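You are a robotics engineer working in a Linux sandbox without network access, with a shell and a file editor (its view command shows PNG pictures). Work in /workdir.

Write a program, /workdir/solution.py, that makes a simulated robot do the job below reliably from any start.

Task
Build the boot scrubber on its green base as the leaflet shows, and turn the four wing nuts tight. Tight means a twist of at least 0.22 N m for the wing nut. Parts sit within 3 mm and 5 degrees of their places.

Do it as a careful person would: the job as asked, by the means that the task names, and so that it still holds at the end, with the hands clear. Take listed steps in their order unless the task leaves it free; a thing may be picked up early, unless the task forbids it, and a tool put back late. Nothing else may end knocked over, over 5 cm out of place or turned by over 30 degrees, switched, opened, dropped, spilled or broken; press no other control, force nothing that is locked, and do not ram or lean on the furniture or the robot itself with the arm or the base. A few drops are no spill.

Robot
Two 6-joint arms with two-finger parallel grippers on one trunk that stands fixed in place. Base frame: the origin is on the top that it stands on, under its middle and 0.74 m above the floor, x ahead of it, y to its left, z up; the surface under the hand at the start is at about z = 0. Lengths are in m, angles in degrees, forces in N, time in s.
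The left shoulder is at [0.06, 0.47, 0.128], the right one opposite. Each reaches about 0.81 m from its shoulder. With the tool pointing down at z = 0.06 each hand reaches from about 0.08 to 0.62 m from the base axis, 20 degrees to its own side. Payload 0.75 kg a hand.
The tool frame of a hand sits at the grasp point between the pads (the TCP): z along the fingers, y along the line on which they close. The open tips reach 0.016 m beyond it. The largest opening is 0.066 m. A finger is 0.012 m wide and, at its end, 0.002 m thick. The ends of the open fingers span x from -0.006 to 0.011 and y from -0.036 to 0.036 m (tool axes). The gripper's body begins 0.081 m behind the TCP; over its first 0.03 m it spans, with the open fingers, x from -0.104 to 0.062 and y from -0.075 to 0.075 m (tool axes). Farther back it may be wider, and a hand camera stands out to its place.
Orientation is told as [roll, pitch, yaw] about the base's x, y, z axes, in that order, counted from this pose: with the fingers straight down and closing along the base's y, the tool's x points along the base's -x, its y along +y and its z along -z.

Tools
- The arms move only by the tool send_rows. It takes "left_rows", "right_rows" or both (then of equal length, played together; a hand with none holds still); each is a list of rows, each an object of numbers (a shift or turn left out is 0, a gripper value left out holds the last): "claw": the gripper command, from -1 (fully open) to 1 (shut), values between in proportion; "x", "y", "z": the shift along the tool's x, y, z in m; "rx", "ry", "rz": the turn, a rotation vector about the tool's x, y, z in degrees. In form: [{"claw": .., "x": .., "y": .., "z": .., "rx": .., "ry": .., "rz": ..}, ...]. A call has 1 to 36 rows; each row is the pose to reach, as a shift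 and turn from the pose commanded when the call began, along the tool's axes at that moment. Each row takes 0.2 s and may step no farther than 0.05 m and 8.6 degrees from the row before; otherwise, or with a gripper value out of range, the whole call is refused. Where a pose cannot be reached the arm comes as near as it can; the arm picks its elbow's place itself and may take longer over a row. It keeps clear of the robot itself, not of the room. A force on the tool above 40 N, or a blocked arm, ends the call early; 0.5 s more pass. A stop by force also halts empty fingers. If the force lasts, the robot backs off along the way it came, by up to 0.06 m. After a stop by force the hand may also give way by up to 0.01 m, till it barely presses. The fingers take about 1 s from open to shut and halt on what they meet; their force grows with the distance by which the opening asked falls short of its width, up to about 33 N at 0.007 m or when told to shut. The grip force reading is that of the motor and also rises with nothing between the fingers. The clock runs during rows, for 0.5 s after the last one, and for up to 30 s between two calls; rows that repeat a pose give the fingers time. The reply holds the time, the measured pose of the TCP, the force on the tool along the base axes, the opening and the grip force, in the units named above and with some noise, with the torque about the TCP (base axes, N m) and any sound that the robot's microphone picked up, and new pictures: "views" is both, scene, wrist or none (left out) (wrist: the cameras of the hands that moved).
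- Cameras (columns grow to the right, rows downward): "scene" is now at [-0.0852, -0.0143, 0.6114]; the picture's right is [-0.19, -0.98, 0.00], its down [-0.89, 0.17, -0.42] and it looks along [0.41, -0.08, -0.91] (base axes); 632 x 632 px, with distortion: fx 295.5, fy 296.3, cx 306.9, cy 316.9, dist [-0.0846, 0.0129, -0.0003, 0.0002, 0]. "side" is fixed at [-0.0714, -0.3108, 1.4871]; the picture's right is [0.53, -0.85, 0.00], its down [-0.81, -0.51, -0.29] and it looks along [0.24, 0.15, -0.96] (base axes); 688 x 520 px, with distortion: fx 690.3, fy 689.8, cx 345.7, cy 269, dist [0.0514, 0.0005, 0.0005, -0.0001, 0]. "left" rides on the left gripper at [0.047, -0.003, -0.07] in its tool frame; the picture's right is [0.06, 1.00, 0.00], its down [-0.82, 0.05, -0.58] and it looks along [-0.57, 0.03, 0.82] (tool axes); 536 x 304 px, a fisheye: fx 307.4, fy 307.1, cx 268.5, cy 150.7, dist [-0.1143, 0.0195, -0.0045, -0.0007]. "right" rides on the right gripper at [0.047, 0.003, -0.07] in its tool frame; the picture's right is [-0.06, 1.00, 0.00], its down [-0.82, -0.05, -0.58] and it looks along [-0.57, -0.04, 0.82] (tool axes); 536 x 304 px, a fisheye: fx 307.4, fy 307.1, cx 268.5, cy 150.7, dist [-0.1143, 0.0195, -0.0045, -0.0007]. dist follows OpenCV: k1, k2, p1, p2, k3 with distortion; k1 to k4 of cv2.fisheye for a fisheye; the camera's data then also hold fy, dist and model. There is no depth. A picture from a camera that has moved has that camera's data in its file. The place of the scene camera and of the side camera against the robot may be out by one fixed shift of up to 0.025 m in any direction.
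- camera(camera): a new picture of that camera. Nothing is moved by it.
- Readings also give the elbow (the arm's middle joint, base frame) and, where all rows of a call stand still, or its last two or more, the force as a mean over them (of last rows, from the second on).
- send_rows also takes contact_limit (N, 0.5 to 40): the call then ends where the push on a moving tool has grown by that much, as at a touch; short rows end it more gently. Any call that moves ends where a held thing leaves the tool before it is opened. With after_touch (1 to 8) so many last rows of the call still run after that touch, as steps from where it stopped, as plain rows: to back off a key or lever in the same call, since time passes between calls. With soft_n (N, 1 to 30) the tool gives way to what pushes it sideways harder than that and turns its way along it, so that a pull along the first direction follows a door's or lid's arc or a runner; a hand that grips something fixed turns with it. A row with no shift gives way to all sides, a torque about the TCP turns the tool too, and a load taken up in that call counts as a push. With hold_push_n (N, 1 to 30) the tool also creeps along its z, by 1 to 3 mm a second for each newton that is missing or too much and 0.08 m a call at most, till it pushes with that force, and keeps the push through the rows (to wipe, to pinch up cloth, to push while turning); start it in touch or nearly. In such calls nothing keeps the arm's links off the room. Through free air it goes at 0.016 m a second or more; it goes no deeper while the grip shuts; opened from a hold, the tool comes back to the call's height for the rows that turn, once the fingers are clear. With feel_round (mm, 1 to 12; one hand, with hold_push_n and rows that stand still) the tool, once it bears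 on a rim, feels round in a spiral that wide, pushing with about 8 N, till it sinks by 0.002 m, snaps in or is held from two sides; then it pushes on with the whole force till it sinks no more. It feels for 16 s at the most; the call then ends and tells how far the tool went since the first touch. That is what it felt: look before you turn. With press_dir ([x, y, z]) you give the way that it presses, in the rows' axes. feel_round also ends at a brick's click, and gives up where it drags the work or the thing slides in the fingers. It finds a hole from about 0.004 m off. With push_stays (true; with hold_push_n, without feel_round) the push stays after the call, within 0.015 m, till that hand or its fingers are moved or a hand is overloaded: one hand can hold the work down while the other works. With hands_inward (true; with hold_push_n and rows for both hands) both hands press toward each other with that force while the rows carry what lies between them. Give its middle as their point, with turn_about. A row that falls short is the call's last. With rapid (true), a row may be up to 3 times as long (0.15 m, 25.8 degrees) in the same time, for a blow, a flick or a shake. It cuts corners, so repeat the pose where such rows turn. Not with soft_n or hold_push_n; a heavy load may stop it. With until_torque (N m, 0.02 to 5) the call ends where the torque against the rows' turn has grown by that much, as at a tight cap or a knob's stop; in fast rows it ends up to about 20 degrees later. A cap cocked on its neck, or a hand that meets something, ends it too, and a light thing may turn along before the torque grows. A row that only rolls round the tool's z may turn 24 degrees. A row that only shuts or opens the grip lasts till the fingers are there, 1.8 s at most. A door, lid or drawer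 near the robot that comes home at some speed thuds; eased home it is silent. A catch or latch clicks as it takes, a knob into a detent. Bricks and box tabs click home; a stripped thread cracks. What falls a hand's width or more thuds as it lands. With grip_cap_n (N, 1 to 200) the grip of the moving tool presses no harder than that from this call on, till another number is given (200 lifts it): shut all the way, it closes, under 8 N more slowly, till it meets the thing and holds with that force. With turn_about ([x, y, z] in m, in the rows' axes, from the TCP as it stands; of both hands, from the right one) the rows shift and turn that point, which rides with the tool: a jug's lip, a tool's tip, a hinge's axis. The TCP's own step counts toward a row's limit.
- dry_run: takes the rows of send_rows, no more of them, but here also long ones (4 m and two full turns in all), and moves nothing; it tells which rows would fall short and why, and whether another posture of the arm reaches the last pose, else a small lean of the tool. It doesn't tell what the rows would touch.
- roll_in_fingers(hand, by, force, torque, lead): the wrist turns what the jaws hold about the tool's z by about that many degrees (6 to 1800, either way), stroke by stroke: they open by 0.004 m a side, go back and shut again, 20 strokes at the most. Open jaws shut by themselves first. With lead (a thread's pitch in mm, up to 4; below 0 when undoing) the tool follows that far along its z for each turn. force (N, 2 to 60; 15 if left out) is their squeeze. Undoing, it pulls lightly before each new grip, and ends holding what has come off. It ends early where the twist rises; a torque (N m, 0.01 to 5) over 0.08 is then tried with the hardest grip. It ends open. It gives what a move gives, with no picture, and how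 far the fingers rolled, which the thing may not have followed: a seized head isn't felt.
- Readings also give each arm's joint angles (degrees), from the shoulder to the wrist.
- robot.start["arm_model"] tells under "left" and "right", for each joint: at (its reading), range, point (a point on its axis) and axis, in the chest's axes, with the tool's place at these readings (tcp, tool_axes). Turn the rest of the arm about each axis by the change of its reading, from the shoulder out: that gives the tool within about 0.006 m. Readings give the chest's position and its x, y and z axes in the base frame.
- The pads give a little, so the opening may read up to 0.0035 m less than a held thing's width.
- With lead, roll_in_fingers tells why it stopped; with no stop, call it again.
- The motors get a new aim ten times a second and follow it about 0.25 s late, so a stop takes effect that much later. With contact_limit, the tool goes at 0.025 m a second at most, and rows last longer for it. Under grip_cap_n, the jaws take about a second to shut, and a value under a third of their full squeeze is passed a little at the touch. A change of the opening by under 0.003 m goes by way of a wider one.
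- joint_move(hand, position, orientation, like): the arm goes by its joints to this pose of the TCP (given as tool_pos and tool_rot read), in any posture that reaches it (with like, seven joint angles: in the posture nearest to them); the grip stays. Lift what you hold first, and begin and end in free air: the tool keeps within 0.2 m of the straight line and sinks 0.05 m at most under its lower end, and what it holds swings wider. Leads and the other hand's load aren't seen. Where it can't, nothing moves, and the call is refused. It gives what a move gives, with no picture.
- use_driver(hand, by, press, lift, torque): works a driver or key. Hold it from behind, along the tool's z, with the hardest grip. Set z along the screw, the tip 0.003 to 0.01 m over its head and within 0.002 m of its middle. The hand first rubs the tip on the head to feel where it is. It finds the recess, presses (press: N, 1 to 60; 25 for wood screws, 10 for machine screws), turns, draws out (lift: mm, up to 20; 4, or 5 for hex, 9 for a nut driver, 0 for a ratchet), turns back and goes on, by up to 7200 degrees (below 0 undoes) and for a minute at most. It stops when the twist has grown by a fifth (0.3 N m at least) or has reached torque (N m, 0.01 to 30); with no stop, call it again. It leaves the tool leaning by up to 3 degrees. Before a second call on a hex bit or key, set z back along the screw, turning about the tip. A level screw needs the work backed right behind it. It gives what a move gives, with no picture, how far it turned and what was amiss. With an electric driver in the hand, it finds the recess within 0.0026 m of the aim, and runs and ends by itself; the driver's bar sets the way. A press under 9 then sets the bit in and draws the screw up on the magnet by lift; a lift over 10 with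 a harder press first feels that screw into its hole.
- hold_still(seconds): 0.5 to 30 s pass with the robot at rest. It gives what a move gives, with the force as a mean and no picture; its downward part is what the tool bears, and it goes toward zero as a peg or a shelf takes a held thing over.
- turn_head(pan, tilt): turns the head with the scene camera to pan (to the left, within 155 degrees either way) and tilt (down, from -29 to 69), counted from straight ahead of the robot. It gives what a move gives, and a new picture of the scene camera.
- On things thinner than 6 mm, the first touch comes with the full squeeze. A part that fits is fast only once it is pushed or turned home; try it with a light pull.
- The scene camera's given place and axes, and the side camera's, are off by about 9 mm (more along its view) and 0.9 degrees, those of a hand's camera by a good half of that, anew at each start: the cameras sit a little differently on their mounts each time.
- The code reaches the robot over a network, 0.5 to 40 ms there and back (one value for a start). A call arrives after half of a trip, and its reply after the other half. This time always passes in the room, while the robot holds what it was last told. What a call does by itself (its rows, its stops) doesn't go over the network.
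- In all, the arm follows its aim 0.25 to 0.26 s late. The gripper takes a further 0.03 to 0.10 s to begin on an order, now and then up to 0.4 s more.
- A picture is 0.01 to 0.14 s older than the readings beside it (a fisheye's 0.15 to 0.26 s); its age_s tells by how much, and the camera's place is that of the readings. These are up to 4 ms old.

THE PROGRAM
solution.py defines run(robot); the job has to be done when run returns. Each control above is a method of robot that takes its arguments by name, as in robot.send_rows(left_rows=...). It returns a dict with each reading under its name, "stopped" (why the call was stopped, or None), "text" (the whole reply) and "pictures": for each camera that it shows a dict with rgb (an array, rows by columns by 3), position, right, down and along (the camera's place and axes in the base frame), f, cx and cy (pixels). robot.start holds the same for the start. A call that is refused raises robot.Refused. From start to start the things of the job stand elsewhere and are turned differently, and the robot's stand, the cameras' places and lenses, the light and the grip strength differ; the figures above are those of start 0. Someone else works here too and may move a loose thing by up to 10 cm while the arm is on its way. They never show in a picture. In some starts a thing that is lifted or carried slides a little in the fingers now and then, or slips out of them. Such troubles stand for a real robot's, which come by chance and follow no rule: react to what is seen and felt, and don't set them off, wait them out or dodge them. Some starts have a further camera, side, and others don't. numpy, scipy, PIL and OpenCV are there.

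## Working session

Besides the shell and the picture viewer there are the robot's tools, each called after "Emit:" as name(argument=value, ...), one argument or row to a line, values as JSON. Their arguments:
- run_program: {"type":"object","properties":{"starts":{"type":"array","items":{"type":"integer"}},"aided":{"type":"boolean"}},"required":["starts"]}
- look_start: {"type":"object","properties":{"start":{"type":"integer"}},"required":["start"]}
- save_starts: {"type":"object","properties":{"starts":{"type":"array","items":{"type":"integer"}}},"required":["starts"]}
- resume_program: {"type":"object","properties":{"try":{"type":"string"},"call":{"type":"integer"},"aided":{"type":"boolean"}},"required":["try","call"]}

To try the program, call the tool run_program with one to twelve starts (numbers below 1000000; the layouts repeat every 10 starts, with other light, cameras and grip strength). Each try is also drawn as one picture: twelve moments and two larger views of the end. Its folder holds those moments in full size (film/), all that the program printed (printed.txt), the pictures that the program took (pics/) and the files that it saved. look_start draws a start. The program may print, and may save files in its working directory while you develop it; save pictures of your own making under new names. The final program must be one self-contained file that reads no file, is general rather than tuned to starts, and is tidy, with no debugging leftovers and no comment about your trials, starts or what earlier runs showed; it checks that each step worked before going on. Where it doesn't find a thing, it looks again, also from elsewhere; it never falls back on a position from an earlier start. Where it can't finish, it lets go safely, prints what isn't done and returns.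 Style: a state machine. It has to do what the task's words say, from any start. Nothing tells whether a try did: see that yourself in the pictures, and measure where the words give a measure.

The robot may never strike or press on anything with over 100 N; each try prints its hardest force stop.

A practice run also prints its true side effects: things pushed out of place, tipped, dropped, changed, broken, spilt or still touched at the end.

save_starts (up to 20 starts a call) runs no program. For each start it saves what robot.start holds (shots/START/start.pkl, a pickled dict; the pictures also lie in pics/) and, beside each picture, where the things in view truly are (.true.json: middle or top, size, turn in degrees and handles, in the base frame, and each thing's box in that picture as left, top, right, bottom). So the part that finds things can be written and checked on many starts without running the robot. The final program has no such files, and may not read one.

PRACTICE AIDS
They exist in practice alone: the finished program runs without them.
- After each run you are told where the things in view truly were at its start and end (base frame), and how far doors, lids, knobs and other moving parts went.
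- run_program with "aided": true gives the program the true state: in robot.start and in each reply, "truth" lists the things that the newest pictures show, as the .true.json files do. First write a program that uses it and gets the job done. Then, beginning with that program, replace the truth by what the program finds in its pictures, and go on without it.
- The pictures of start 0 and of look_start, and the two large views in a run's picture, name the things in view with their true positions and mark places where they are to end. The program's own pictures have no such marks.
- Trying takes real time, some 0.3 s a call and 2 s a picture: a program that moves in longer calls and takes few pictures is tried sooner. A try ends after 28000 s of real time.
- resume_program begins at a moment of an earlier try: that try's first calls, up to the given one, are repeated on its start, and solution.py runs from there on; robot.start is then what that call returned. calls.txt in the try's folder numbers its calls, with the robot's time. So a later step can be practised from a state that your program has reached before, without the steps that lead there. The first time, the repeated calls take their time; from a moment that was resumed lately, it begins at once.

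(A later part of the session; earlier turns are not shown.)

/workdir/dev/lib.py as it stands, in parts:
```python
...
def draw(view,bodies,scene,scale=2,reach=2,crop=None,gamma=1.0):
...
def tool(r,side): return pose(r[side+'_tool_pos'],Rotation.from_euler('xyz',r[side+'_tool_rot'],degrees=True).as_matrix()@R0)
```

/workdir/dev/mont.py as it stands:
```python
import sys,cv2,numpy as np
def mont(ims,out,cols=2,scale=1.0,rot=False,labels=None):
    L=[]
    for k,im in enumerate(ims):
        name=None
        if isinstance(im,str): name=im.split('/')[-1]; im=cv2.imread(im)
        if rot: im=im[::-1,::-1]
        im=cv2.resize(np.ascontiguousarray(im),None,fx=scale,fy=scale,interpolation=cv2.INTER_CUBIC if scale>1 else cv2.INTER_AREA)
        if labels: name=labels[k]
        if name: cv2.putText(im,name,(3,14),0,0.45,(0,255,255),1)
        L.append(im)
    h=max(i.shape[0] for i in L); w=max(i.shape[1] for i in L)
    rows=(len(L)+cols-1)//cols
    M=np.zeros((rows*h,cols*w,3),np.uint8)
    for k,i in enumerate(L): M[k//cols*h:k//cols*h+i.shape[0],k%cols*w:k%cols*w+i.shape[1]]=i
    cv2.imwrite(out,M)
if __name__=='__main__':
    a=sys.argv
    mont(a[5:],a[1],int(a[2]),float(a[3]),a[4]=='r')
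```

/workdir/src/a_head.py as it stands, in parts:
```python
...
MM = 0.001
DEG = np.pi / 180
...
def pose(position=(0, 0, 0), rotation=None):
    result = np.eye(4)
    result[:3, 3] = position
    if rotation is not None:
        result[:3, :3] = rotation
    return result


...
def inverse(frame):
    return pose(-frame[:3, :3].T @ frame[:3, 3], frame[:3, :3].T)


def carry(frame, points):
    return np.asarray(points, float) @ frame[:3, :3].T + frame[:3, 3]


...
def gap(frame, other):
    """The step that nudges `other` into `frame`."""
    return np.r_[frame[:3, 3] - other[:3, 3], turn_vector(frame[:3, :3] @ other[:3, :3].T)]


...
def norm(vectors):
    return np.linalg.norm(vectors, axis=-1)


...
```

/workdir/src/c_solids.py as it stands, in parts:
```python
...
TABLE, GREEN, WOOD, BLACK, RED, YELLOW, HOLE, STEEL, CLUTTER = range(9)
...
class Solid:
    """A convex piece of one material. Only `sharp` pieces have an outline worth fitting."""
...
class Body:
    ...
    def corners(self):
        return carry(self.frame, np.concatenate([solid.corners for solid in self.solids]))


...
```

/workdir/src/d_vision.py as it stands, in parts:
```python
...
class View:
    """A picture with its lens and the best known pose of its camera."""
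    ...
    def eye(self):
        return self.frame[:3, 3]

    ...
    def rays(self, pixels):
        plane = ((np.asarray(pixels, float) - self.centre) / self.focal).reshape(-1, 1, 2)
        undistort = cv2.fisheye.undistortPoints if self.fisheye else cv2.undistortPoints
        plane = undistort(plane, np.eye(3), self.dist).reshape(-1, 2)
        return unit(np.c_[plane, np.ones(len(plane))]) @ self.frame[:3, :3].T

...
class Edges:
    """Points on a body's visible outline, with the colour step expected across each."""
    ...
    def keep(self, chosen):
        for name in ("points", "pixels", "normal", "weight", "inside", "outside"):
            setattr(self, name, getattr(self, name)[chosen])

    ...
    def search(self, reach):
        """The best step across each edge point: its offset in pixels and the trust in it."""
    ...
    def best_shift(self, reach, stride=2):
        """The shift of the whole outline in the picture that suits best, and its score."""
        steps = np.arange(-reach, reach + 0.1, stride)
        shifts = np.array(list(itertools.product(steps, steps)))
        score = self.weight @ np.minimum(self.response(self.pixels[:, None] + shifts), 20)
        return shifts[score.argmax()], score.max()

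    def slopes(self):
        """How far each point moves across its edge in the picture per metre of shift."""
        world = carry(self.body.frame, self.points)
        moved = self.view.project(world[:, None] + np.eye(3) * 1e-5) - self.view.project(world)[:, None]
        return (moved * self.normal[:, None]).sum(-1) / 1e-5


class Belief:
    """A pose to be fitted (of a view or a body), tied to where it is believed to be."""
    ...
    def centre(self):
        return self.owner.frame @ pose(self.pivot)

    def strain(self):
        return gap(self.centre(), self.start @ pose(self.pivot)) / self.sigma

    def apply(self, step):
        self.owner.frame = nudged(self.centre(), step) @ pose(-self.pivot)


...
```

Emit:
run_program(
  starts=[23,24,25,26,27,28,29],
  aided=true,
)

```text
start 23: the program ran to its end; ended at 70 s after 42 calls; force stops 0; side effects: none; picture: runs/006_start23/film.png
truly, at the start (base frame, m): black sole brush middle [0.261, 0.346, 0.023], turned -88.0 degrees; red sole brush middle [0.553, 0.172, 0.023], turned 53.0 degrees; red sole brush middle [0.284, 0.593, 0.023], turned 51.0 degrees; black sole brush middle [0.268, 0.452, 0.023], turned -72.0 degrees; scraper bar middle [0.427, 0.481, 0.016], turned -93.0 degrees; yellow side brush middle [0.333, -0.06, 0.02], turned -90.0 degrees; cover strip middle [0.184, -0.235, 0.018], turned -79.0 degrees; scraper bar middle [0.572, 0.393, 0.016], turned -128.0 degrees; yellow side brush middle [0.31, -0.15, 0.02], turned -87.0 degrees; cover strip middle [0.196, -0.292, 0.018], turned -79.0 degrees; spacer tube middle [0.506, 0.023, 0.018], turned -90.0 degrees; spacer tube middle [0.513, -0.163, 0.018], turned -108.0 degrees; spacer tube middle [0.368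, -0.269, 0.018], turned 147.0 degrees; spacer tube middle [0.385, -0.337, 0.018], turned 119.0 degrees; wing nut middle [0.505, -0.069, 0.01], turned 110.0 degrees; wing nut middle [0.382, -0.215, 0.01], turned 0.0 degrees
truly, at the end (base frame, m): black sole brush middle [0.261, 0.346, 0.023], turned -88.0 degrees; red sole brush middle [0.553, 0.172, 0.023], turned 53.0 degrees; red sole brush middle [0.284, 0.593, 0.023], turned 51.0 degrees; black sole brush middle [0.268, 0.452, 0.023], turned -72.0 degrees; scraper bar middle [0.427, 0.481, 0.016], turned -93.0 degrees; yellow side brush middle [0.333, -0.06, 0.02], turned -90.0 degrees; cover strip middle [0.184, -0.235, 0.018], turned -79.0 degrees; scraper bar middle [0.572, 0.393, 0.016], turned -128.0 degrees; yellow side brush middle [0.31, -0.15, 0.02], turned -87.0 degrees; cover strip middle [0.196, -0.292, 0.018], turned -79.0 degrees; spacer tube middle [0.506, 0.023, 0.018], turned -90.0 degrees; spacer tube middle [0.513, -0.163, 0.018], turned -108.0 degrees; spacer tube middle [0.368, -0.269, 0.018], turned 147.0 degrees; spacer tube middle [0.385, -0.337, 0.018], turned 119.0 degrees; wing nut middle [0.505, -0.069, 0.01], turned 110.0 degrees; wing nut middle [0.382, -0.215, 0.01], turned 0.0 degrees
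7 [-0.788 -3.76  -9.7   -0.724  1.08  -0.526] None
wing nut right 21.1 [  1.3    -0.9   -10.1    -1.302   1.298   0.215] None
refused it found no way there; nothing moved
cover strip right 23.6 [ 1.222  0.611 -2.    -0.45   0.218  0.001] None
yellow side brush right 26.0 [-4.003 -3.975 -6.5   -1.043  0.744  0.307] None
yellow side brush right 28.1 [ 0.3   -3.9   -8.3   -1.399  0.701 -0.091] None
cover strip right 30.8 [ 1.422 -0.489 -3.5   -0.782  0.359 -0.297] None
park right 35.8 [ 1.6    3.9   -5.3    1.005  0.015  0.301] None
red sole brush left 37.6 [-1.114  0.601 -3.5   -0.782  0.624  0.8  ] None
scraper bar left 41.5 [-3.575  3.197 -6.7    0.176  1.393 -0.199] None
black sole brush left 44.1 [ 0.829  0.076 -1.     0.033  0.538  0.599] None
scraper bar left 47.1 [-4.725 -1.599 -9.9    0.48   1.407 -1.006] None
black sole brush left 50.1 [ 0.854  0.817 -1.7    0.575  0.624  0.597] None
red sole brush left 53.2 [-3.902 -0.336 -9.8    0.602  1.299  0.104] None
refused it found no way there; nothing moved
park left 57.3 [ 1.7    0.9   -4.4   -1.188 -0.197 -0.699] None
 left 61.2 [ 0.3    4.2   -6.5    1.197  0.508  0.805] None
 right 65.2 [-0.3   -3.8   -5.8   -0.998  0.404 -0.504] None
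-0.4 0.046 0.046 66.5
0.15 0.0281 0.0281 68.0
0.95 0.002 0.002 69.6
real 116.9343957901001
------------------------------------------------------------------------------------------------------------------------------------------------------------------------------------------------------------------------------------------------------------------------------------------------------------------------------------------------------------------------------------------------------------------------------------------------------------------------------------------------------------------------------------------------------------------------------------------------------------------------------------------------------------------------------------------------------------------------------------------------------------------------------------------------------------------------------------------------------------------------------------------------------------------------------------------------------------------------------------------------------------------------------------------------------------------------------------------------------------------------------------------------------------------------------------------------------------------------------------------------

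start 24: the program ran to its end; ended at 68 s after 41 calls; force stops 0; side effects: none; picture: runs/006_start24/film.png
truly, at the start (base frame, m): black sole brush middle [0.104, 0.138, 0.023], turned 119.0 degrees; red sole brush middle [0.225, 0.322, 0.023], turned -89.0 degrees; red sole brush middle [0.272, 0.457, 0.023], turned 84.0 degrees; black sole brush middle [0.279, 0.392, 0.023], turned -92.0 degrees; scraper bar middle [0.435, 0.372, 0.016], turned -86.0 degrees; yellow side brush middle [0.265, -0.132, 0.02], turned -90.0 degrees; cover strip middle [0.335, -0.323, 0.018], turned -91.0 degrees; scraper bar middle [0.619, 0.281, 0.016], turned 135.0 degrees; yellow side brush middle [0.271, -0.233, 0.02], turned -103.0 degrees; cover strip middle [0.334, -0.381, 0.018], turned -91.0 degrees; spacer tube middle [0.471, 0.144, 0.018], turned 128.0 degrees; spacer tube middle [0.578, 0.055, 0.018], turned 95.0 degrees; spacer tube middle [0.494, -0.173, 0.018], turned 62.0 degrees; spacer tube middle [0.48, -0.354, 0.018], turned -64.0 degrees; wing nut middle [0.576, 0.134, 0.01], turned 7.0 degrees; wing nut middle [0.465, -0.008, 0.01], turned 90.0 degrees
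truly, at the end (base frame, m): black sole brush middle [0.104, 0.138, 0.023], turned 119.0 degrees; red sole brush middle [0.225, 0.322, 0.023], turned -89.0 degrees; red sole brush middle [0.272, 0.457, 0.023], turned 84.0 degrees; black sole brush middle [0.279, 0.392, 0.023], turned -92.0 degrees; scraper bar middle [0.435, 0.372, 0.016], turned -86.0 degrees; yellow side brush middle [0.265, -0.132, 0.02], turned -90.0 degrees; cover strip middle [0.335, -0.323, 0.018], turned -91.0 degrees; scraper bar middle [0.619, 0.281, 0.016], turned 135.0 degrees; yellow side brush middle [0.271, -0.233, 0.02], turned -103.0 degrees; cover strip middle [0.334, -0.381, 0.018], turned -91.0 degrees; spacer tube middle [0.471, 0.144, 0.018], turned 128.0 degrees; spacer tube middle [0.578, 0.055, 0.018], turned 95.0 degrees; spacer tube middle [0.494, -0.173, 0.018], turned 62.0 degrees; spacer tube middle [0.48, -0.354, 0.018], turned -64.0 degrees; wing nut middle [0.576, 0.134, 0.01], turned 7.0 degrees; wing nut middle [0.465, -0.008, 0.01], turned 90.0 degrees
01] None
cover strip right 18.3 [-3.511 -4.009 -6.2   -0.586  0.909  0.205] None
spacer tube right 21.1 [-3.99  -0.51  -8.6   -0.733  1.073 -0.085] None
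yellow side brush right 23.7 [ 1.378 -0.171 -5.3   -1.079  0.66   0.004] None
refused it found no way there; nothing moved
yellow side brush right 25.7 [ 0.1   -4.9   -7.2   -1.197  0.606 -0.594] None
park right 30.5 [ 1.4    0.1   -3.6    1.005  0.012 -0.099] None
red sole brush left 33.1 [ 0.289  0.26  -0.9   -0.058  0.408  0.   ] None
scraper bar left 35.8 [-5.268  1.883 -6.2   -0.004  1.404  0.501] None
black sole brush left 38.8 [ 1.154  1.383 -1.4    0.211  0.293 -0.101] None
scraper bar left 42.2 [-3.067 -0.933 -9.9    0.49   1.345  0.407] None
refused it found no way there; nothing moved
red sole brush left 45.5 [ 0.289  0.809 -1.1    0.793  0.512 -0.304] None
spacer tube left 48.5 [-4.561  0.243 -9.3    1.009  1.114  0.12 ] None
refused it found no way there; nothing moved
black sole brush left 51.2 [ 1.004  0.039 -6.9    1.454  0.476  0.904] None
park left 56.0 [ 1.6   -4.2   -6.4   -1.212  0.102 -0.702] None
 left 60.0 [-0.5    4.4   -8.3    1.599  0.901  0.113] None
 right 63.9 [-0.1   -3.9   -6.2   -1.098  0.406 -0.604] None
-0.4 0.0459 0.0459 65.2
0.15 0.028 0.028 66.7
0.95 0.002 0.002 68.3
real 114.31987190246582
------------------------------------------------------------------------------------------------------------------------------------------------------------------------------------------------------------------------------------------------------------------------------------------------------------------------------------------------------------------------------------------------------------------------------------------------------------------------------------------------------------------------------------------------------------------------------------------------------------------------------------------------------------------------------------------------------------------------------------------------------------------------------------------------------------------------------------------------------------------------------------------------------------------------------------------------------------------------------------------------------------------------------------------------------------------------------------------------------------------------------------------------------------------------------------------------------------------------------------------------

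start 25: the program ran to its end; ended at 74 s after 42 calls; force stops 0; side effects: none; picture: runs/006_start25/film.png
truly, at the start (base frame, m): black sole brush middle [0.151, 0.228, 0.023], turned -98.0 degrees; red sole brush middle [0.247, 0.297, 0.023], turned 97.0 degrees; red sole brush middle [0.348, 0.502, 0.023], turned -42.0 degrees; black sole brush middle [0.222, 0.378, 0.023], turned -75.0 degrees; scraper bar middle [0.458, 0.348, 0.016], turned -93.0 degrees; yellow side brush middle [0.299, -0.149, 0.02], turned -92.0 degrees; cover strip middle [0.176, -0.249, 0.018], turned -73.0 degrees; scraper bar middle [0.551, 0.357, 0.016], turned 79.0 degrees; yellow side brush middle [0.387, -0.253, 0.02], turned -86.0 degrees; cover strip middle [0.192, -0.305, 0.018], turned -73.0 degrees; spacer tube middle [0.481, 0.067, 0.018], turned -49.0 degrees; spacer tube middle [0.586, 0.081, 0.018], turned -92.0 degrees; spacer tube middle [0.504, -0.082, 0.018], turned -160.0 degrees; spacer tube middle [0.531, 0.022, 0.018], turned 39.0 degrees; wing nut middle [0.463, -0.076, 0.01], turned -92.0 degrees; wing nut middle [0.47, 0.122, 0.01], turned 93.0 degrees
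truly, at the end (base frame, m): black sole brush middle [0.151, 0.228, 0.023], turned -98.0 degrees; red sole brush middle [0.247, 0.297, 0.023], turned 97.0 degrees; red sole brush middle [0.348, 0.502, 0.023], turned -42.0 degrees; black sole brush middle [0.222, 0.378, 0.023], turned -75.0 degrees; scraper bar middle [0.458, 0.348, 0.016], turned -93.0 degrees; yellow side brush middle [0.299, -0.149, 0.02], turned -92.0 degrees; cover strip middle [0.176, -0.249, 0.018], turned -73.0 degrees; scraper bar middle [0.551, 0.357, 0.016], turned 79.0 degrees; yellow side brush middle [0.387, -0.253, 0.02], turned -86.0 degrees; cover strip middle [0.192, -0.305, 0.018], turned -73.0 degrees; spacer tube middle [0.481, 0.067, 0.018], turned -49.0 degrees; spacer tube middle [0.586, 0.081, 0.018], turned -92.0 degrees; spacer tube middle [0.504, -0.082, 0.018], turned -160.0 degrees; spacer tube middle [0.531, 0.022, 0.018], turned 39.0 degrees; wing nut middle [0.463, -0.076, 0.01], turned -92.0 degrees; wing nut middle [0.47, 0.122, 0.01], turned 93.0 degrees
4 -21.4    -1.623   1.87   -0.827] None
cover strip right 23.9 [ 0.323 -0.772 -1.5   -0.662  0.111  0.002] None
yellow side brush right 26.4 [-2.946 -4.517 -6.2   -1.085  0.531  0.705] None
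cover strip right 28.7 [ 1.823  0.028 -2.8   -0.661  0.117 -0.898] None
park right 33.7 [ 1.3    4.5   -5.7    1.213  0.094 -0.098] None
red sole brush left 36.4 [ 0.185  1.136 -3.     0.081  1.137  0.095] None
scraper bar left 40.0 [ -2.911  -1.422 -10.3     0.068   1.413   0.198] None
scraper bar left 42.3 [  1.075   1.703 -10.9     0.085   1.598  -0.1  ] None
black sole brush left 46.0 [ 0.844  0.211 -1.1    0.309  0.393 -0.001] None
refused it found no way there; nothing moved
red sole brush left 48.0 [-2.659  4.64  -6.     1.127  0.648  0.595] None
wing nut left 51.1 [ -3.807   0.455 -10.      0.846   1.047   0.108] None
spacer tube left 53.4 [ -0.605   2.44  -10.7     0.968   1.151  -0.25 ] None
refused it found no way there; nothing moved
black sole brush left 56.9 [ 0.67   0.162 -3.2    1.018  0.056 -0.302] None
park left 62.1 [ 1.8   -3.3   -8.7   -1.694 -0.148 -0.   ] None
 left 66.0 [ 0.     4.4   -6.2    1.097  0.408  0.804] None
 right 69.9 [-0.1   -4.5   -6.    -1.298  0.406 -0.505] None
-0.4 0.046 0.046 71.3
0.15 0.0281 0.0281 72.8
0.95 0.002 0.002 74.4
real 118.31201982498169
------------------------------------------------------------------------------------------------------------------------------------------------------------------------------------------------------------------------------------------------------------------------------------------------------------------------------------------------------------------------------------------------------------------------------------------------------------------------------------------------------------------------------------------------------------------------------------------------------------------------------------------------------------------------------------------------------------------------------------------------------------------------------------------------------------------------------------------------------------------------------------------------------------------------------------------------------------------------------------------------------------------------------------------------------------------------------------------------------------------------------------------------------------------------------------------------------------------------------------------------

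start 26: the program ran to its end; ended at 75 s after 44 calls; force stops 0; side effects: none; picture: runs/006_start26/film.png
truly, at the start (base frame, m): black sole brush middle [0.371, 0.341, 0.023], turned 83.0 degrees; red sole brush middle [0.381, 0.41, 0.023], turned -92.0 degrees; red sole brush middle [0.242, 0.615, 0.023], turned -123.0 degrees; black sole brush middle [0.394, 0.491, 0.023], turned -101.0 degrees; scraper bar middle [0.619, 0.249, 0.016], turned 1.0 degrees; yellow side brush middle [0.299, -0.05, 0.02], turned -85.0 degrees; cover strip middle [0.302, -0.229, 0.018], turned -88.0 degrees; scraper bar middle [0.571, 0.446, 0.016], turned 105.0 degrees; yellow side brush middle [0.34, -0.14, 0.02], turned -91.0 degrees; cover strip middle [0.304, -0.287, 0.018], turned -88.0 degrees; spacer tube middle [0.519, -0.141, 0.018], turned -98.0 degrees; spacer tube middle [0.421, -0.236, 0.018], turned 126.0 degrees; spacer tube middle [0.456, -0.028, 0.018], turned -111.0 degrees; spacer tube middle [0.451, -0.319, 0.018], turned -135.0 degrees; wing nut middle [0.375, -0.366, 0.01], turned -128.0 degrees; wing nut middle [0.488, -0.244, 0.01], turned -45.0 degrees
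truly, at the end (base frame, m): black sole brush middle [0.371, 0.341, 0.023], turned 83.0 degrees; red sole brush middle [0.381, 0.41, 0.023], turned -92.0 degrees; red sole brush middle [0.242, 0.615, 0.023], turned -123.0 degrees; black sole brush middle [0.394, 0.491, 0.023], turned -101.0 degrees; scraper bar middle [0.619, 0.249, 0.016], turned 1.0 degrees; yellow side brush middle [0.299, -0.05, 0.02], turned -85.0 degrees; cover strip middle [0.302, -0.229, 0.018], turned -88.0 degrees; scraper bar middle [0.571, 0.446, 0.016], turned 105.0 degrees; yellow side brush middle [0.34, -0.14, 0.02], turned -91.0 degrees; cover strip middle [0.304, -0.287, 0.018], turned -88.0 degrees; spacer tube middle [0.519, -0.141, 0.018], turned -98.0 degrees; spacer tube middle [0.421, -0.236, 0.018], turned 126.0 degrees; spacer tube middle [0.456, -0.028, 0.018], turned -111.0 degrees; spacer tube middle [0.451, -0.319, 0.018], turned -135.0 degrees; wing nut middle [0.375, -0.366, 0.01], turned -128.0 degrees; wing nut middle [0.488, -0.244, 0.01], turned -45.0 degrees
.965  -1.443 -10.3    -0.891   1.211  -0.85 ] None
cover strip right 24.0 [ 2.254 -0.983 -3.1   -0.625  0.678  0.104] None
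spacer tube right 27.2 [-3.789  0.303 -9.9   -0.989  1.383 -0.132] None
cover strip right 30.1 [ 1.654 -0.583 -5.2   -0.923  0.669 -0.095] None
spacer tube right 33.6 [ -3.809   1.292 -10.1    -1.184   0.926   0.059] None
yellow side brush right 36.7 [  2.389  -1.109 -10.4    -1.484   0.926   0.012] None
yellow side brush right 38.7 [-0.885 -4.563 -8.8   -1.148  0.503 -0.094] None
park right 43.5 [ 0.8   -0.3   -4.     0.996 -0.086  0.1  ] None
red sole brush left 45.4 [-1.1    0.352 -3.5   -0.703  0.571  0.501] None
black sole brush left 48.0 [-5.678  0.789 -6.    -0.102  1.039 -0.197] None
scraper bar left 50.9 [-3.589  1.656 -9.2    0.018  1.456  0.505] None
red sole brush left 53.7 [ 0.054  1.083 -4.1    0.335  0.989 -0.003] None
black sole brush left 55.6 [-3.159  3.26  -5.6    0.443  1.155  0.097] None
scraper bar left 58.8 [ -2.811  -1.191 -10.2     0.684   1.209  -0.507] None
park left 62.8 [ 1.3    0.8   -3.9   -0.987 -0.188  0.101] None
 left 66.7 [ 0.4    4.3   -6.     1.298  0.407  0.605] None
 right 70.6 [ 0.7   -4.5   -6.    -1.098  0.308 -0.803] None
-0.4 0.046 0.046 72.0
0.15 0.0281 0.0281 73.3
0.95 0.0021 0.0021 74.8
real 130.17285323143005
------------------------------------------------------------------------------------------------------------------------------------------------------------------------------------------------------------------------------------------------------------------------------------------------------------------------------------------------------------------------------------------------------------------------------------------------------------------------------------------------------------------------------------------------------------------------------------------------------------------------------------------------------------------------------------------------------------------------------------------------------------------------------------------------------------------------------------------------------------------------------------------------------------------------------------------------------------------------------------------------------------------------------------------------------------------------------------------------------------------------------------------------------------------------------------------------------------------------------------------------

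start 27: the program ran to its end; ended at 67 s after 43 calls; force stops 0; side effects: none; picture: runs/006_start27/film.png
truly, at the start (base frame, m): black sole brush middle [0.443, 0.384, 0.023], turned 177.0 degrees; red sole brush middle [0.563, 0.312, 0.023], turned 169.0 degrees; red sole brush middle [0.322, 0.497, 0.023], turned -97.0 degrees; black sole brush middle [0.307, 0.317, 0.023], turned -84.0 degrees; scraper bar middle [0.221, 0.598, 0.016], turned 18.0 degrees; yellow side brush middle [0.32, -0.085, 0.02], turned -92.0 degrees; cover strip middle [0.28, -0.302, 0.018], turned -114.0 degrees; scraper bar middle [0.493, 0.456, 0.016], turned 91.0 degrees; yellow side brush middle [0.263, -0.181, 0.02], turned -97.0 degrees; cover strip middle [0.256, -0.354, 0.018], turned -114.0 degrees; spacer tube middle [0.472, -0.1, 0.018], turned -44.0 degrees; spacer tube middle [0.415, -0.313, 0.018], turned 75.0 degrees; spacer tube middle [0.566, 0.12, 0.018], turned 169.0 degrees; spacer tube middle [0.477, -0.371, 0.018], turned 164.0 degrees; wing nut middle [0.489, 0.174, 0.01], turned -100.0 degrees; wing nut middle [0.389, -0.177, 0.01], turned 146.0 degrees
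truly, at the end (base frame, m): black sole brush middle [0.443, 0.384, 0.023], turned 177.0 degrees; red sole brush middle [0.563, 0.312, 0.023], turned 169.0 degrees; red sole brush middle [0.322, 0.497, 0.023], turned -97.0 degrees; black sole brush middle [0.307, 0.317, 0.023], turned -84.0 degrees; scraper bar middle [0.221, 0.598, 0.016], turned 18.0 degrees; yellow side brush middle [0.32, -0.085, 0.02], turned -92.0 degrees; cover strip middle [0.28, -0.302, 0.018], turned -114.0 degrees; scraper bar middle [0.493, 0.456, 0.016], turned 91.0 degrees; yellow side brush middle [0.263, -0.181, 0.02], turned -97.0 degrees; cover strip middle [0.256, -0.354, 0.018], turned -114.0 degrees; spacer tube middle [0.472, -0.1, 0.018], turned -44.0 degrees; spacer tube middle [0.415, -0.313, 0.018], turned 75.0 degrees; spacer tube middle [0.566, 0.12, 0.018], turned 169.0 degrees; spacer tube middle [0.477, -0.371, 0.018], turned 164.0 degrees; wing nut middle [0.489, 0.174, 0.01], turned -100.0 degrees; wing nut middle [0.389, -0.177, 0.01], turned 146.0 degrees
0.467  0.426  0.101] None
cover strip right 18.7 [-2.284 -5.305 -4.9   -0.933  0.854 -0.096] None
wing nut right 21.1 [-3.438 -2.268 -8.3   -1.081  1.083  0.504] None
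spacer tube right 23.8 [-3.14  -0.173 -9.9   -0.935  1.042 -0.026] None
yellow side brush right 26.5 [ 1.341  0.36  -7.2   -1.045  0.528  0.304] None
yellow side brush right 28.6 [-3.346 -2.917 -7.9   -1.375  0.748  0.009] None
park right 33.3 [ 1.4    0.6   -1.6    0.299 -0.026  0.1  ] None
scraper bar left 34.9 [-0.471  0.576 -0.8   -0.126  0.064  0.5  ] None
red sole brush left 37.3 [-5.059 -0.24  -5.8   -0.239  1.339  0.005] None
scraper bar left 39.9 [-4.191  0.711 -8.1   -0.125  1.098  0.599] None
black sole brush left 41.8 [ 0.675  0.103 -9.8    0.076  1.398 -0.2  ] None
red sole brush left 44.4 [ -2.811   2.078 -10.3     0.183   1.492   0.399] None
black sole brush left 47.8 [ 0.989  0.64  -3.2    0.624  0.768 -0.204] None
wing nut left 50.9 [-3.446 -0.092 -9.6    0.867  1.472  0.108] None
refused it found no way there; nothing moved
park left 55.0 [ 0.4    0.6   -3.6   -0.914  0.122 -0.102] None
 left 58.9 [ 0.2    5.1   -6.7    1.198  0.406  0.604] None
 right 62.8 [-0.6   -4.7   -5.9   -1.196  0.706 -0.607] None
-0.4 0.046 0.046 64.1
0.15 0.0281 0.0281 65.4
0.95 0.0019 0.0019 66.9
real 113.7417528629303
------------------------------------------------------------------------------------------------------------------------------------------------------------------------------------------------------------------------------------------------------------------------------------------------------------------------------------------------------------------------------------------------------------------------------------------------------------------------------------------------------------------------------------------------------------------------------------------------------------------------------------------------------------------------------------------------------------------------------------------------------------------------------------------------------------------------------------------------------------------------------------------------------------------------------------------------------------------------------------------------------------------------------------------------------------------------------------------------------------------------------------------------------------------------------------------------------------------------------------------------

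start 28: the program ran to its end; ended at 70 s after 43 calls; force stops 0; side effects: none; picture: runs/006_start28/film.png
truly, at the start (base frame, m): black sole brush middle [0.238, 0.037, 0.023], turned -74.0 degrees; red sole brush middle [0.422, 0.221, 0.023], turned 1.0 degrees; red sole brush middle [0.101, 0.263, 0.023], turned 133.0 degrees; black sole brush middle [0.289, 0.186, 0.023], turned -91.0 degrees; scraper bar middle [0.489, 0.11, 0.016], turned -100.0 degrees; yellow side brush middle [0.264, -0.351, 0.02], turned -81.0 degrees; cover strip middle [0.305, -0.526, 0.018], turned -90.0 degrees; scraper bar middle [0.583, 0.052, 0.016], turned -99.0 degrees; yellow side brush middle [0.31, -0.453, 0.02], turned -95.0 degrees; cover strip middle [0.305, -0.584, 0.018], turned -90.0 degrees; spacer tube middle [0.454, -0.49, 0.018], turned -96.0 degrees; spacer tube middle [0.473, -0.353, 0.018], turned -6.0 degrees; spacer tube middle [0.423, -0.322, 0.018], turned -29.0 degrees; spacer tube middle [0.169, -0.577, 0.018], turned 129.0 degrees; wing nut middle [0.439, -0.444, 0.01], turned 176.0 degrees; wing nut middle [0.526, -0.114, 0.01], turned 38.0 degrees
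truly, at the end (base frame, m): black sole brush middle [0.238, 0.037, 0.023], turned -74.0 degrees; red sole brush middle [0.422, 0.221, 0.023], turned 1.0 degrees; red sole brush middle [0.101, 0.263, 0.023], turned 133.0 degrees; black sole brush middle [0.289, 0.186, 0.023], turned -91.0 degrees; scraper bar middle [0.489, 0.11, 0.016], turned -100.0 degrees; yellow side brush middle [0.264, -0.351, 0.02], turned -81.0 degrees; cover strip middle [0.305, -0.526, 0.018], turned -90.0 degrees; scraper bar middle [0.583, 0.052, 0.016], turned -99.0 degrees; yellow side brush middle [0.31, -0.453, 0.02], turned -95.0 degrees; cover strip middle [0.305, -0.584, 0.018], turned -90.0 degrees; spacer tube middle [0.454, -0.49, 0.018], turned -96.0 degrees; spacer tube middle [0.473, -0.353, 0.018], turned -6.0 degrees; spacer tube middle [0.423, -0.322, 0.018], turned -29.0 degrees; spacer tube middle [0.169, -0.577, 0.018], turned 129.0 degrees; wing nut middle [0.439, -0.444, 0.01], turned 176.0 degrees; wing nut middle [0.526, -0.114, 0.01], turned 38.0 degrees
3   -0.101] None
spacer tube right 19.6 [-5.851 -1.128 -6.7    0.18   1.593  0.105] None
yellow side brush right 21.9 [ 1.415 -0.837 -1.4    0.026  0.299  0.   ] None
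wing nut right 24.2 [-5.797  0.31  -6.6   -0.114  1.211 -0.198] None
spacer tube right 26.0 [-4.915 -1.797 -7.7   -0.129  1.21  -0.519] None
spacer tube right 27.9 [ 1.64  -0.698 -8.4   -0.375  1.466 -0.484] None
yellow side brush right 30.2 [ 0.477  0.533 -0.9   -0.229  0.166  0.2  ] None
wing nut right 33.9 [ -2.98    1.226 -10.3    -1.08    1.06   -0.097] None
park right 38.1 [ 0.7   -0.7   -4.1    1.005  0.012 -0.099] None
red sole brush left 41.1 [-3.891  3.311 -7.9    0.573  1.114  0.806] None
refused it found no way there; nothing moved
scraper bar left 43.7 [ -1.324   3.739 -10.3     0.73    1.295   0.506] None
black sole brush left 46.9 [ 1.489  0.091 -6.9    1.113  0.679 -0.207] None
black sole brush left 49.3 [-0.305  4.273 -9.     1.567  0.341 -0.299] None
red sole brush left 53.1 [-0.452 -0.35  -2.     0.721  0.4    0.101] None
park left 57.8 [ 1.9   -3.9   -5.8   -1.288 -0.206 -0.599] None
 left 61.7 [ 0.7    4.5   -6.1    0.998  0.405  0.604] None
 right 65.6 [-0.7   -4.1   -5.9   -1.298  0.407 -0.605] None
-0.4 0.046 0.046 67.3
0.15 0.0279 0.0279 68.7
0.95 0.0021 0.0021 70.2
real 112.43954515457153
------------------------------------------------------------------------------------------------------------------------------------------------------------------------------------------------------------------------------------------------------------------------------------------------------------------------------------------------------------------------------------------------------------------------------------------------------------------------------------------------------------------------------------------------------------------------------------------------------------------------------------------------------------------------------------------------------------------------------------------------------------------------------------------------------------------------------------------------------------------------------------------------------------------------------------------------------------------------------------------------------------------------------------------------------------------------------------------------------------------------------------------------------------------------------------------------------------------------------------------------

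start 29: the program ran to its end; ended at 63 s after 40 calls; force stops 0; side effects: none; picture: runs/006_start29/film.png
truly, at the start (base frame, m): black sole brush middle [0.333, 0.247, 0.023], turned -94.0 degrees; red sole brush middle [0.246, 0.317, 0.023], turned -88.0 degrees; red sole brush middle [0.282, 0.504, 0.023], turned 53.0 degrees; black sole brush middle [0.316, 0.406, 0.023], turned 94.0 degrees; scraper bar middle [0.46, 0.376, 0.016], turned -90.0 degrees; yellow side brush middle [0.341, -0.141, 0.02], turned 92.0 degrees; cover strip middle [0.301, -0.323, 0.018], turned -90.0 degrees; scraper bar middle [0.598, 0.319, 0.016], turned -98.0 degrees; yellow side brush middle [0.275, -0.241, 0.02], turned 82.0 degrees; cover strip middle [0.301, -0.381, 0.018], turned -90.0 degrees; spacer tube middle [0.588, 0.06, 0.018], turned 65.0 degrees; spacer tube middle [0.463, -0.069, 0.018], turned -168.0 degrees; spacer tube middle [0.257, -0.447, 0.018], turned 79.0 degrees; spacer tube middle [0.468, 0.015, 0.018], turned 57.0 degrees; wing nut middle [0.492, 0.108, 0.01], turned 46.0 degrees; wing nut middle [0.5, 0.06, 0.01], turned 168.0 degrees
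truly, at the end (base frame, m): black sole brush middle [0.333, 0.247, 0.023], turned -94.0 degrees; red sole brush middle [0.246, 0.317, 0.023], turned -88.0 degrees; red sole brush middle [0.282, 0.504, 0.023], turned 53.0 degrees; black sole brush middle [0.316, 0.406, 0.023], turned 94.0 degrees; scraper bar middle [0.46, 0.376, 0.016], turned -90.0 degrees; yellow side brush middle [0.341, -0.141, 0.02], turned 92.0 degrees; cover strip middle [0.301, -0.323, 0.018], turned -90.0 degrees; scraper bar middle [0.598, 0.319, 0.016], turned -98.0 degrees; yellow side brush middle [0.275, -0.241, 0.02], turned 82.0 degrees; cover strip middle [0.301, -0.381, 0.018], turned -90.0 degrees; spacer tube middle [0.588, 0.06, 0.018], turned 65.0 degrees; spacer tube middle [0.463, -0.069, 0.018], turned -168.0 degrees; spacer tube middle [0.257, -0.447, 0.018], turned 79.0 degrees; spacer tube middle [0.468, 0.015, 0.018], turned 57.0 degrees; wing nut middle [0.492, 0.108, 0.01], turned 46.0 degrees; wing nut middle [0.5, 0.06, 0.01], turned 168.0 degrees
 1.199  0.107] None
cover strip right 17.6 [-3.4   -5.    -5.9   -1.002  0.998  0.209] None
yellow side brush right 19.6 [-1.73  -5.938 -6.3   -1.219  0.674  0.206] None
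spacer tube right 22.6 [ -3.045  -0.886 -10.6    -1.055   1.067  -0.357] None
yellow side brush right 25.2 [ 1.754  0.017 -9.6   -1.534  0.947  0.013] None
park right 29.8 [ 1.8   -0.5   -4.1    0.996 -0.086  0.1  ] None
red sole brush left 31.9 [-0.402  0.964 -2.3   -0.344  0.878  0.804] None
black sole brush left 34.6 [-3.683  1.732 -5.1    0.243  0.819 -0.002] None
scraper bar left 37.7 [-4.3   -2.1   -7.7    0.098  1.4    0.201] None
scraper bar left 40.7 [ -0.638   3.33  -10.1     0.114   1.599   0.699] None
red sole brush left 44.5 [ 1.054  0.617 -2.5    0.683  0.524 -0.103] None
black sole brush left 46.5 [-4.783  3.468 -6.1    0.967  0.936  0.092] None
refused it found no way there; nothing moved
refused it found no way there; nothing moved
refused it found no way there; nothing moved
refused it found no way there; nothing moved
park left 50.9 [ 0.4    0.7   -4.2   -0.697 -0.06  -0.1  ] None
 left 54.8 [-0.1    4.1   -6.4    1.099  0.403  0.304] None
 right 58.7 [  0.3    -4.    -10.4    -2.1     0.702  -0.113] None
-0.4 0.046 0.046 60.0
0.15 0.028 0.028 61.4
0.95 0.002 0.002 62.9
real 102.4511489868164
------------------------------------------------------------------------------------------------------------------------------------------------------------------------------------------------------------------------------------------------------------------------------------------------------------------------------------------------------------------------------------------------------------------------------------------------------------------------------------------------------------------------------------------------------------------------------------------------------------------------------------------------------------------------------------------------------------------------------------------------------------------------------------------------------------------------------------------------------------------------------------------------------------------------------------------------------------------------------------------------------------------------------------------------------------------------------------------------------------------------------------------------------------------------------------------------------------------------------------------------
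```

```bash
cd /workdir; grep -h real runs/*_start2[3-9]/printed.txt | cut -c1-50; stat -c '%y %n' runs/006*/log.pkl; python3 -c "
import pickle,cv2,numpy as np,sys
sys.path.insert(0,'dev')
from mont import mont
L=pickle.load(open('runs/005_start22/log.pkl','rb'))
ims=[L[0][2]['pictures']['left']['rgb'][...,::-1]]+[l[2]['pictures']['left']['rgb'][...,::-1] for l in L if l[0]=='fingers']
ims=[np.clip((i/255.)**0.55*255,0,255).astype(np.uint8) for i in ims]
mont(ims,'v/m.png',2,1.6)
"
```

```text
real 116.9343957901001
real 114.31987190246582
real 118.31201982498169
real 130.17285323143005
real 113.7417528629303
real 112.43954515457153
real 102.4511489868164
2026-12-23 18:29:06.724065704 +0000 runs/006_start23/log.pkl
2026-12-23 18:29:04.860065625 +0000 runs/006_start24/log.pkl
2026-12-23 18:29:39.048067067 +0000 runs/006_start25/log.pkl
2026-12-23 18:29:15.352066068 +0000 runs/006_start26/log.pkl
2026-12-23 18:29:38.620067049 +0000 runs/006_start27/log.pkl
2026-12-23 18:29:29.036066645 +0000 runs/006_start28/log.pkl
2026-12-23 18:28:54.156065174 +0000 runs/006_start29/log.pkl
```

View /workdir/v/m.png

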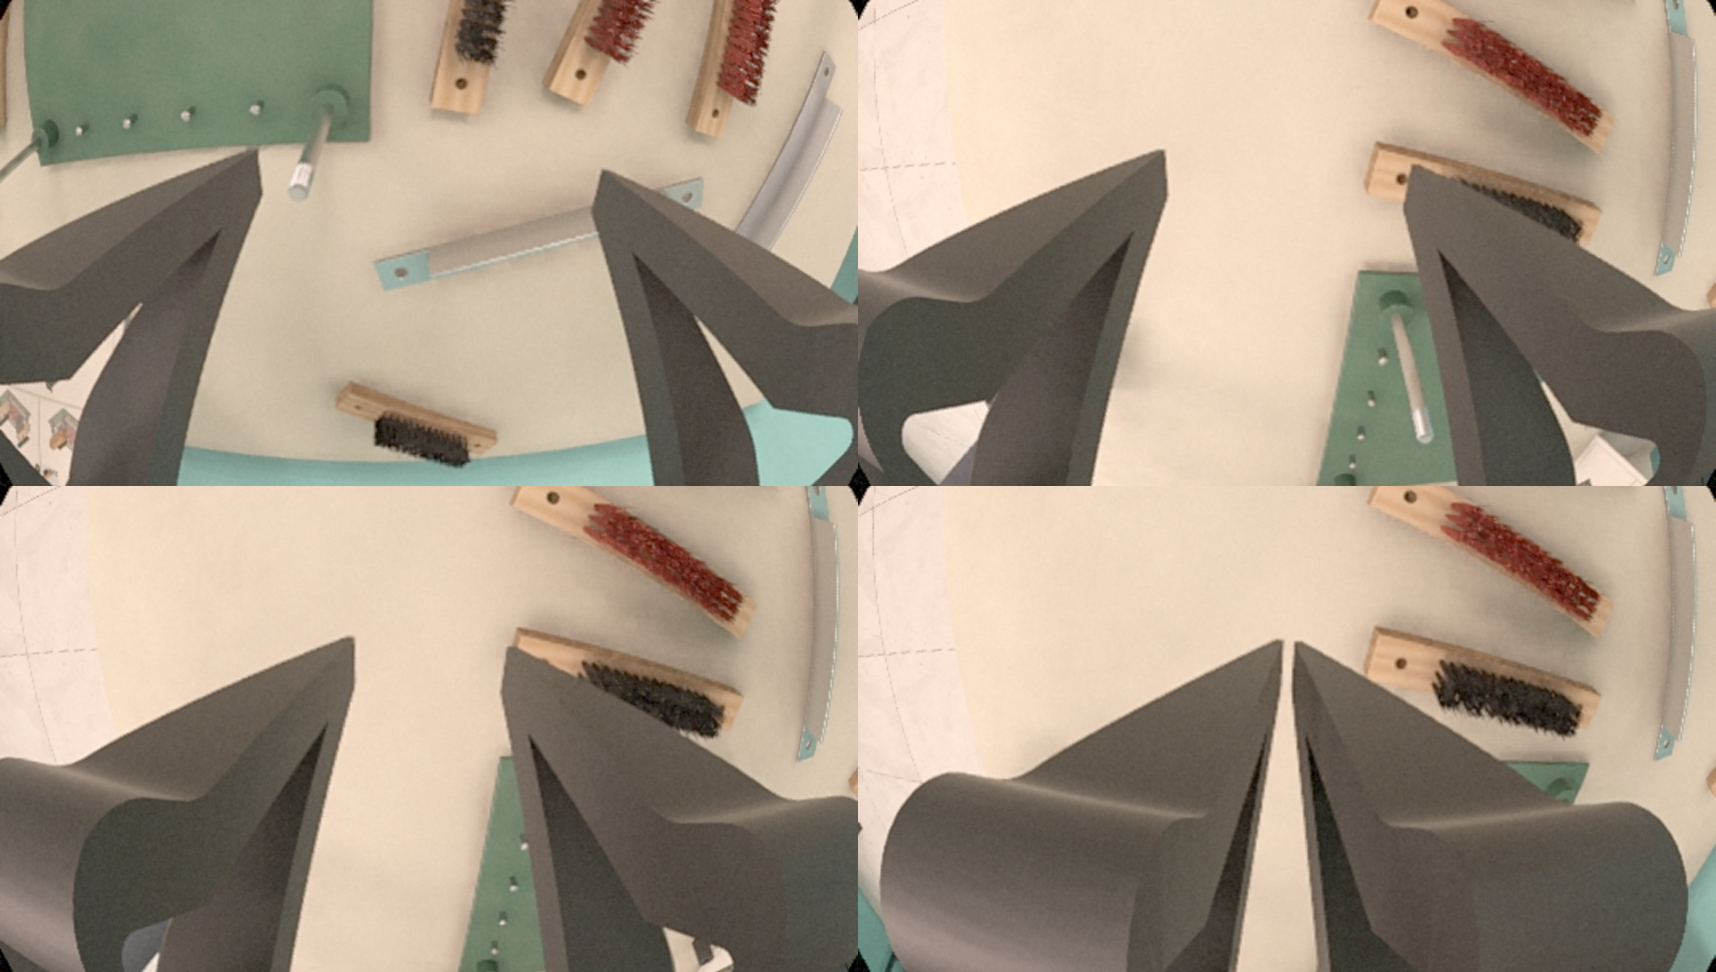

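```bash
cd /workdir/dev
cat > ba.py <<'EOF'
from lib import *
def attach(edges):
    """index of the two body corners that each edge point lies between"""
    A=[];B=[];n=0
    for s in edges.body.solids:
        if s.sharp:
            idx=np.linalg.norm(s.ends[:,:,None]-s.corners[None,None],axis=-1).argmin(-1)+n
            A+=list(idx[:,0]);B+=list(idx[:,1])
        n+=len(s.corners)
    C=np.concatenate([s.corners for s in edges.body.solids]); A=np.array(A);B=np.array(B)
    d=C[B]-C[A]; P=edges.points
    t=np.clip(((P@d.T)-(C[A]*d).sum(1))/(d*d).sum(1),0,1)
    k=norm(C[A][None]+t[...,None]*d[None]-P[:,None]).argmin(1)
    return A[k],B[k],t[np.arange(len(P)),k]
def bundle(items,make,g,free,beliefs,reach,gs=3.0,scale=None):
    """items: (view, body, scene, key); make(g,key)->solids. Schur over per-view beliefs."""
    keys={it[3] for it in items}
    corn=lambda gg,k:np.concatenate([s.corners for s in make(gg,k)])
    dC={k:np.array([(corn(dict(g,**{n:g[n]+0.01}),k)-corn(g,k))/0.01 for n in free]) for k in keys}
    ng=len(free); N=ng+6*len(beliefs); H=np.zeros((N,N)); b=np.zeros(N)
    H[:ng,:ng]=np.eye(ng)/gs**2
    for i,bl in enumerate(beliefs):
        s=slice(ng+6*i,ng+6*i+6); H[s,s]=np.diag(1/bl.sigma**2); b[s]=-bl.strain()/bl.sigma
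    allm=[]
    for v,body,scene,k in items:
        e=Edges(v,body,scene)
        if len(e.points)<3: continue
        off,tr=e.search(reach); a,c,t=attach(e); sl=e.slopes(); W=carry(body.frame,e.points)
        dP=dC[k][:,a]*(1-t)[None,:,None]+dC[k][:,c]*t[None,:,None]
        J=[(dP@body.frame[:3,:3].T*sl).sum(-1).T]; idx=list(range(ng))
        for i,bl in enumerate(beliefs):
            own=getattr(bl,'group',[bl.owner])
            if v in own or body in own:
                J.append(np.c_[sl,np.cross(W-bl.centre()[:3,3],sl)]*(1 if body in own else -1)); idx+=list(range(ng+6*i,ng+6*i+6))
        J=np.concatenate(J,1); w=e.weight*tr/(1+(off/(scale or reach/3))**2)**2
        H[np.ix_(idx,idx)]+=J.T@(J*w[:,None]); b[idx]+=J.T@(w*off); allm.append(off[tr>0.5])
    C=np.linalg.inv(H); x=C@b
    g=dict(g,**{n:round(float(g[n]+x[i]),3) for i,n in enumerate(free)})
    for i,bl in enumerate(beliefs):
        bl.apply(x[ng+6*i:ng+6*i+6])
        for o in getattr(bl,'group',[]): o.frame=bl.owner.frame
    for v,body,scene,k in items: body.solids=make(g,k)
    m=np.concatenate(allm); print('reach',reach,'n',len(m),'mad',np.median(abs(m)).round(3),{n:g[n] for n in free},np.sqrt(np.diag(C))[:ng].round(2))
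    return g
EOF
cat > t4.py <<'EOF'
from ba import *
def fingers(g,op):
    S=[]
    for s in (-1,1):
        P=[(x,s*(op*500+y),z) for z,xs,ys in ((g['z'],(g['x0'],g['x1']),(g['yi'],g['yo'])),(-25,(g['X0'],g['X1']),(g['Yi'],g['Yo']))) for x in xs for y in ys]
        S.append(Solid(np.array(P)*MM,BLACK))
    return S
g=dict(z=16,x0=-6,x1=6,yi=0,yo=2,X0=-20,X1=20,Yi=1,Yo=18)
items=[];bel=[]
for f in sorted(glob.glob('../runs/00[56]_start2*/log.pkl')):
    L=pickle.load(open(f,'rb'))
    for side in ('left','right'):
        rs=[L[0][2]]+[l[2] for l in L if l[0]=='fingers']
        vs=[View(r['pictures'][side]) for r in rs]
        M=inverse(tool(rs[0],side))@vs[0].given
        for v,r in zip(vs,rs):
            v.frame=M; op=round(r[side+'_opening'],3); b=Body(fingers(g,op),pose()); items.append((v,b,[b],op))
        bl=Belief(vs[0],0.004,0.5*DEG); bl.group=vs; bel.append(bl)
        e=Edges(vs[2],items[-2][1],items[-2][2]); e.keep(e.points[:,2]>-0.005); sh,_=e.best_shift(36)
        a,b=vs[0].rays([vs[0].centre,vs[0].centre+sh]); bl.apply(np.r_[(a-b)*0.098,0,0,0])
        for v in vs: v.frame=vs[0].frame
    del L
for reach in (20,14,10,8,5,3,3,2):
    g=bundle(items,fingers,g,[n for n in g if n!='z'],bel,reach)
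E=np.array([gap(b.owner.frame,b.start) for b in bel])*[1e3,1e3,1e3,57.3,57.3,57.3]; print(E.mean(0),E.std(0)); print(E[:8]); print(bel[0].start,bel[1].start)
mont([draw(it[0],[it[1]],it[2],1.5,gamma=0.6) for it in items[16:20]],'../v/m.png',2)
EOF
python3 t4.py
```

```text
reach 20 n 11112 mad 6.087 {'x0': -1.845, 'x1': 8.628, 'yi': 0.163, 'yo': 0.355, 'X0': -18.593, 'X1': 19.853, 'Yi': 2.413, 'Yo': 18.6} [0.78 0.77 0.01 0.13 0.77 0.77 0.02 0.04]
reach 14 n 10687 mad 3.212 {'x0': -0.352, 'x1': 9.599, 'yi': 0.08, 'yo': 0.244, 'X0': -18.153, 'X1': 18.997, 'Yi': 3.257, 'Yo': 18.742} [0.78 0.78 0.01 0.14 0.77 0.77 0.02 0.04]
reach 10 n 10465 mad 1.714 {'x0': 0.152, 'x1': 9.842, 'yi': 0.012, 'yo': 0.733, 'X0': -17.486, 'X1': 18.529, 'Yi': 3.706, 'Yo': 18.804} [0.78 0.78 0.01 0.12 0.77 0.77 0.02 0.04]
reach 8 n 10205 mad 0.999 {'x0': 0.114, 'x1': 9.707, 'yi': -0.034, 'yo': 1.274, 'X0': -16.877, 'X1': 18.231, 'Yi': 4.01, 'Yo': 18.971} [0.78 0.78 0.01 0.09 0.77 0.77 0.02 0.04]
reach 5 n 9609 mad 0.534 {'x0': 0.041, 'x1': 9.743, 'yi': -0.049, 'yo': 1.462, 'X0': -16.292, 'X1': 18.032, 'Yi': 4.175, 'Yo': 19.125} [0.78 0.78 0.01 0.08 0.77 0.77 0.02 0.05]
reach 3 n 9241 mad 0.299 {'x0': -0.115, 'x1': 9.725, 'yi': -0.037, 'yo': 1.538, 'X0': -15.611, 'X1': 17.91, 'Yi': 4.149, 'Yo': 19.279} [0.78 0.78 0.01 0.08 0.77 0.77 0.02 0.06]
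reach 3 n 9406 mad 0.184 {'x0': -0.307, 'x1': 9.585, 'yi': -0.02, 'yo': 1.579, 'X0': -15.245, 'X1': 17.812, 'Yi': 4.092, 'Yo': 19.383} [0.78 0.78 0.01 0.07 0.77 0.77 0.02 0.06]
reach 2 n 9130 mad 0.137 {'x0': -0.354, 'x1': 9.552, 'yi': -0.018, 'yo': 1.605, 'X0': -15.175, 'X1': 17.761, 'Yi': 4.079, 'Yo': 19.48} [0.78 0.78 0.01 0.07 0.77 0.77 0.02 0.07]
[ 0.005 -0.365 -1.376  0.053 -0.016  0.02 ] [3.52  3.116 5.957 0.4   0.22  0.248]
[[  0.888  -3.639   2.716   0.329  -0.385  -0.193]
 [ -4.189  -0.934  -6.725   0.522   0.065  -0.254]
 [  5.809  -2.903  -2.41   -0.634   0.069   0.451]
 [ -0.675  -1.016 -14.256   1.246  -0.089  -0.285]
 [ -0.167   0.652   3.769   0.109  -0.102  -0.039]
 [ -5.992  -4.322  -0.877   0.192  -0.097   0.057]
 [  1.447  -5.634   1.746   0.102  -0.458   0.226]
 [ -3.068   4.341   6.497  -0.031   0.402   0.3  ]]
[[ 0.058 -0.816 -0.574  0.048]
 [ 0.998  0.048  0.034 -0.002]
 [ 0.    -0.575  0.818 -0.069]
 [ 0.     0.     0.     1.   ]] [[-0.061 -0.816 -0.575  0.049]
 [ 0.998 -0.05  -0.035  0.003]
 [ 0.    -0.576  0.818 -0.069]
 [ 0.     0.     0.     1.   ]]
```

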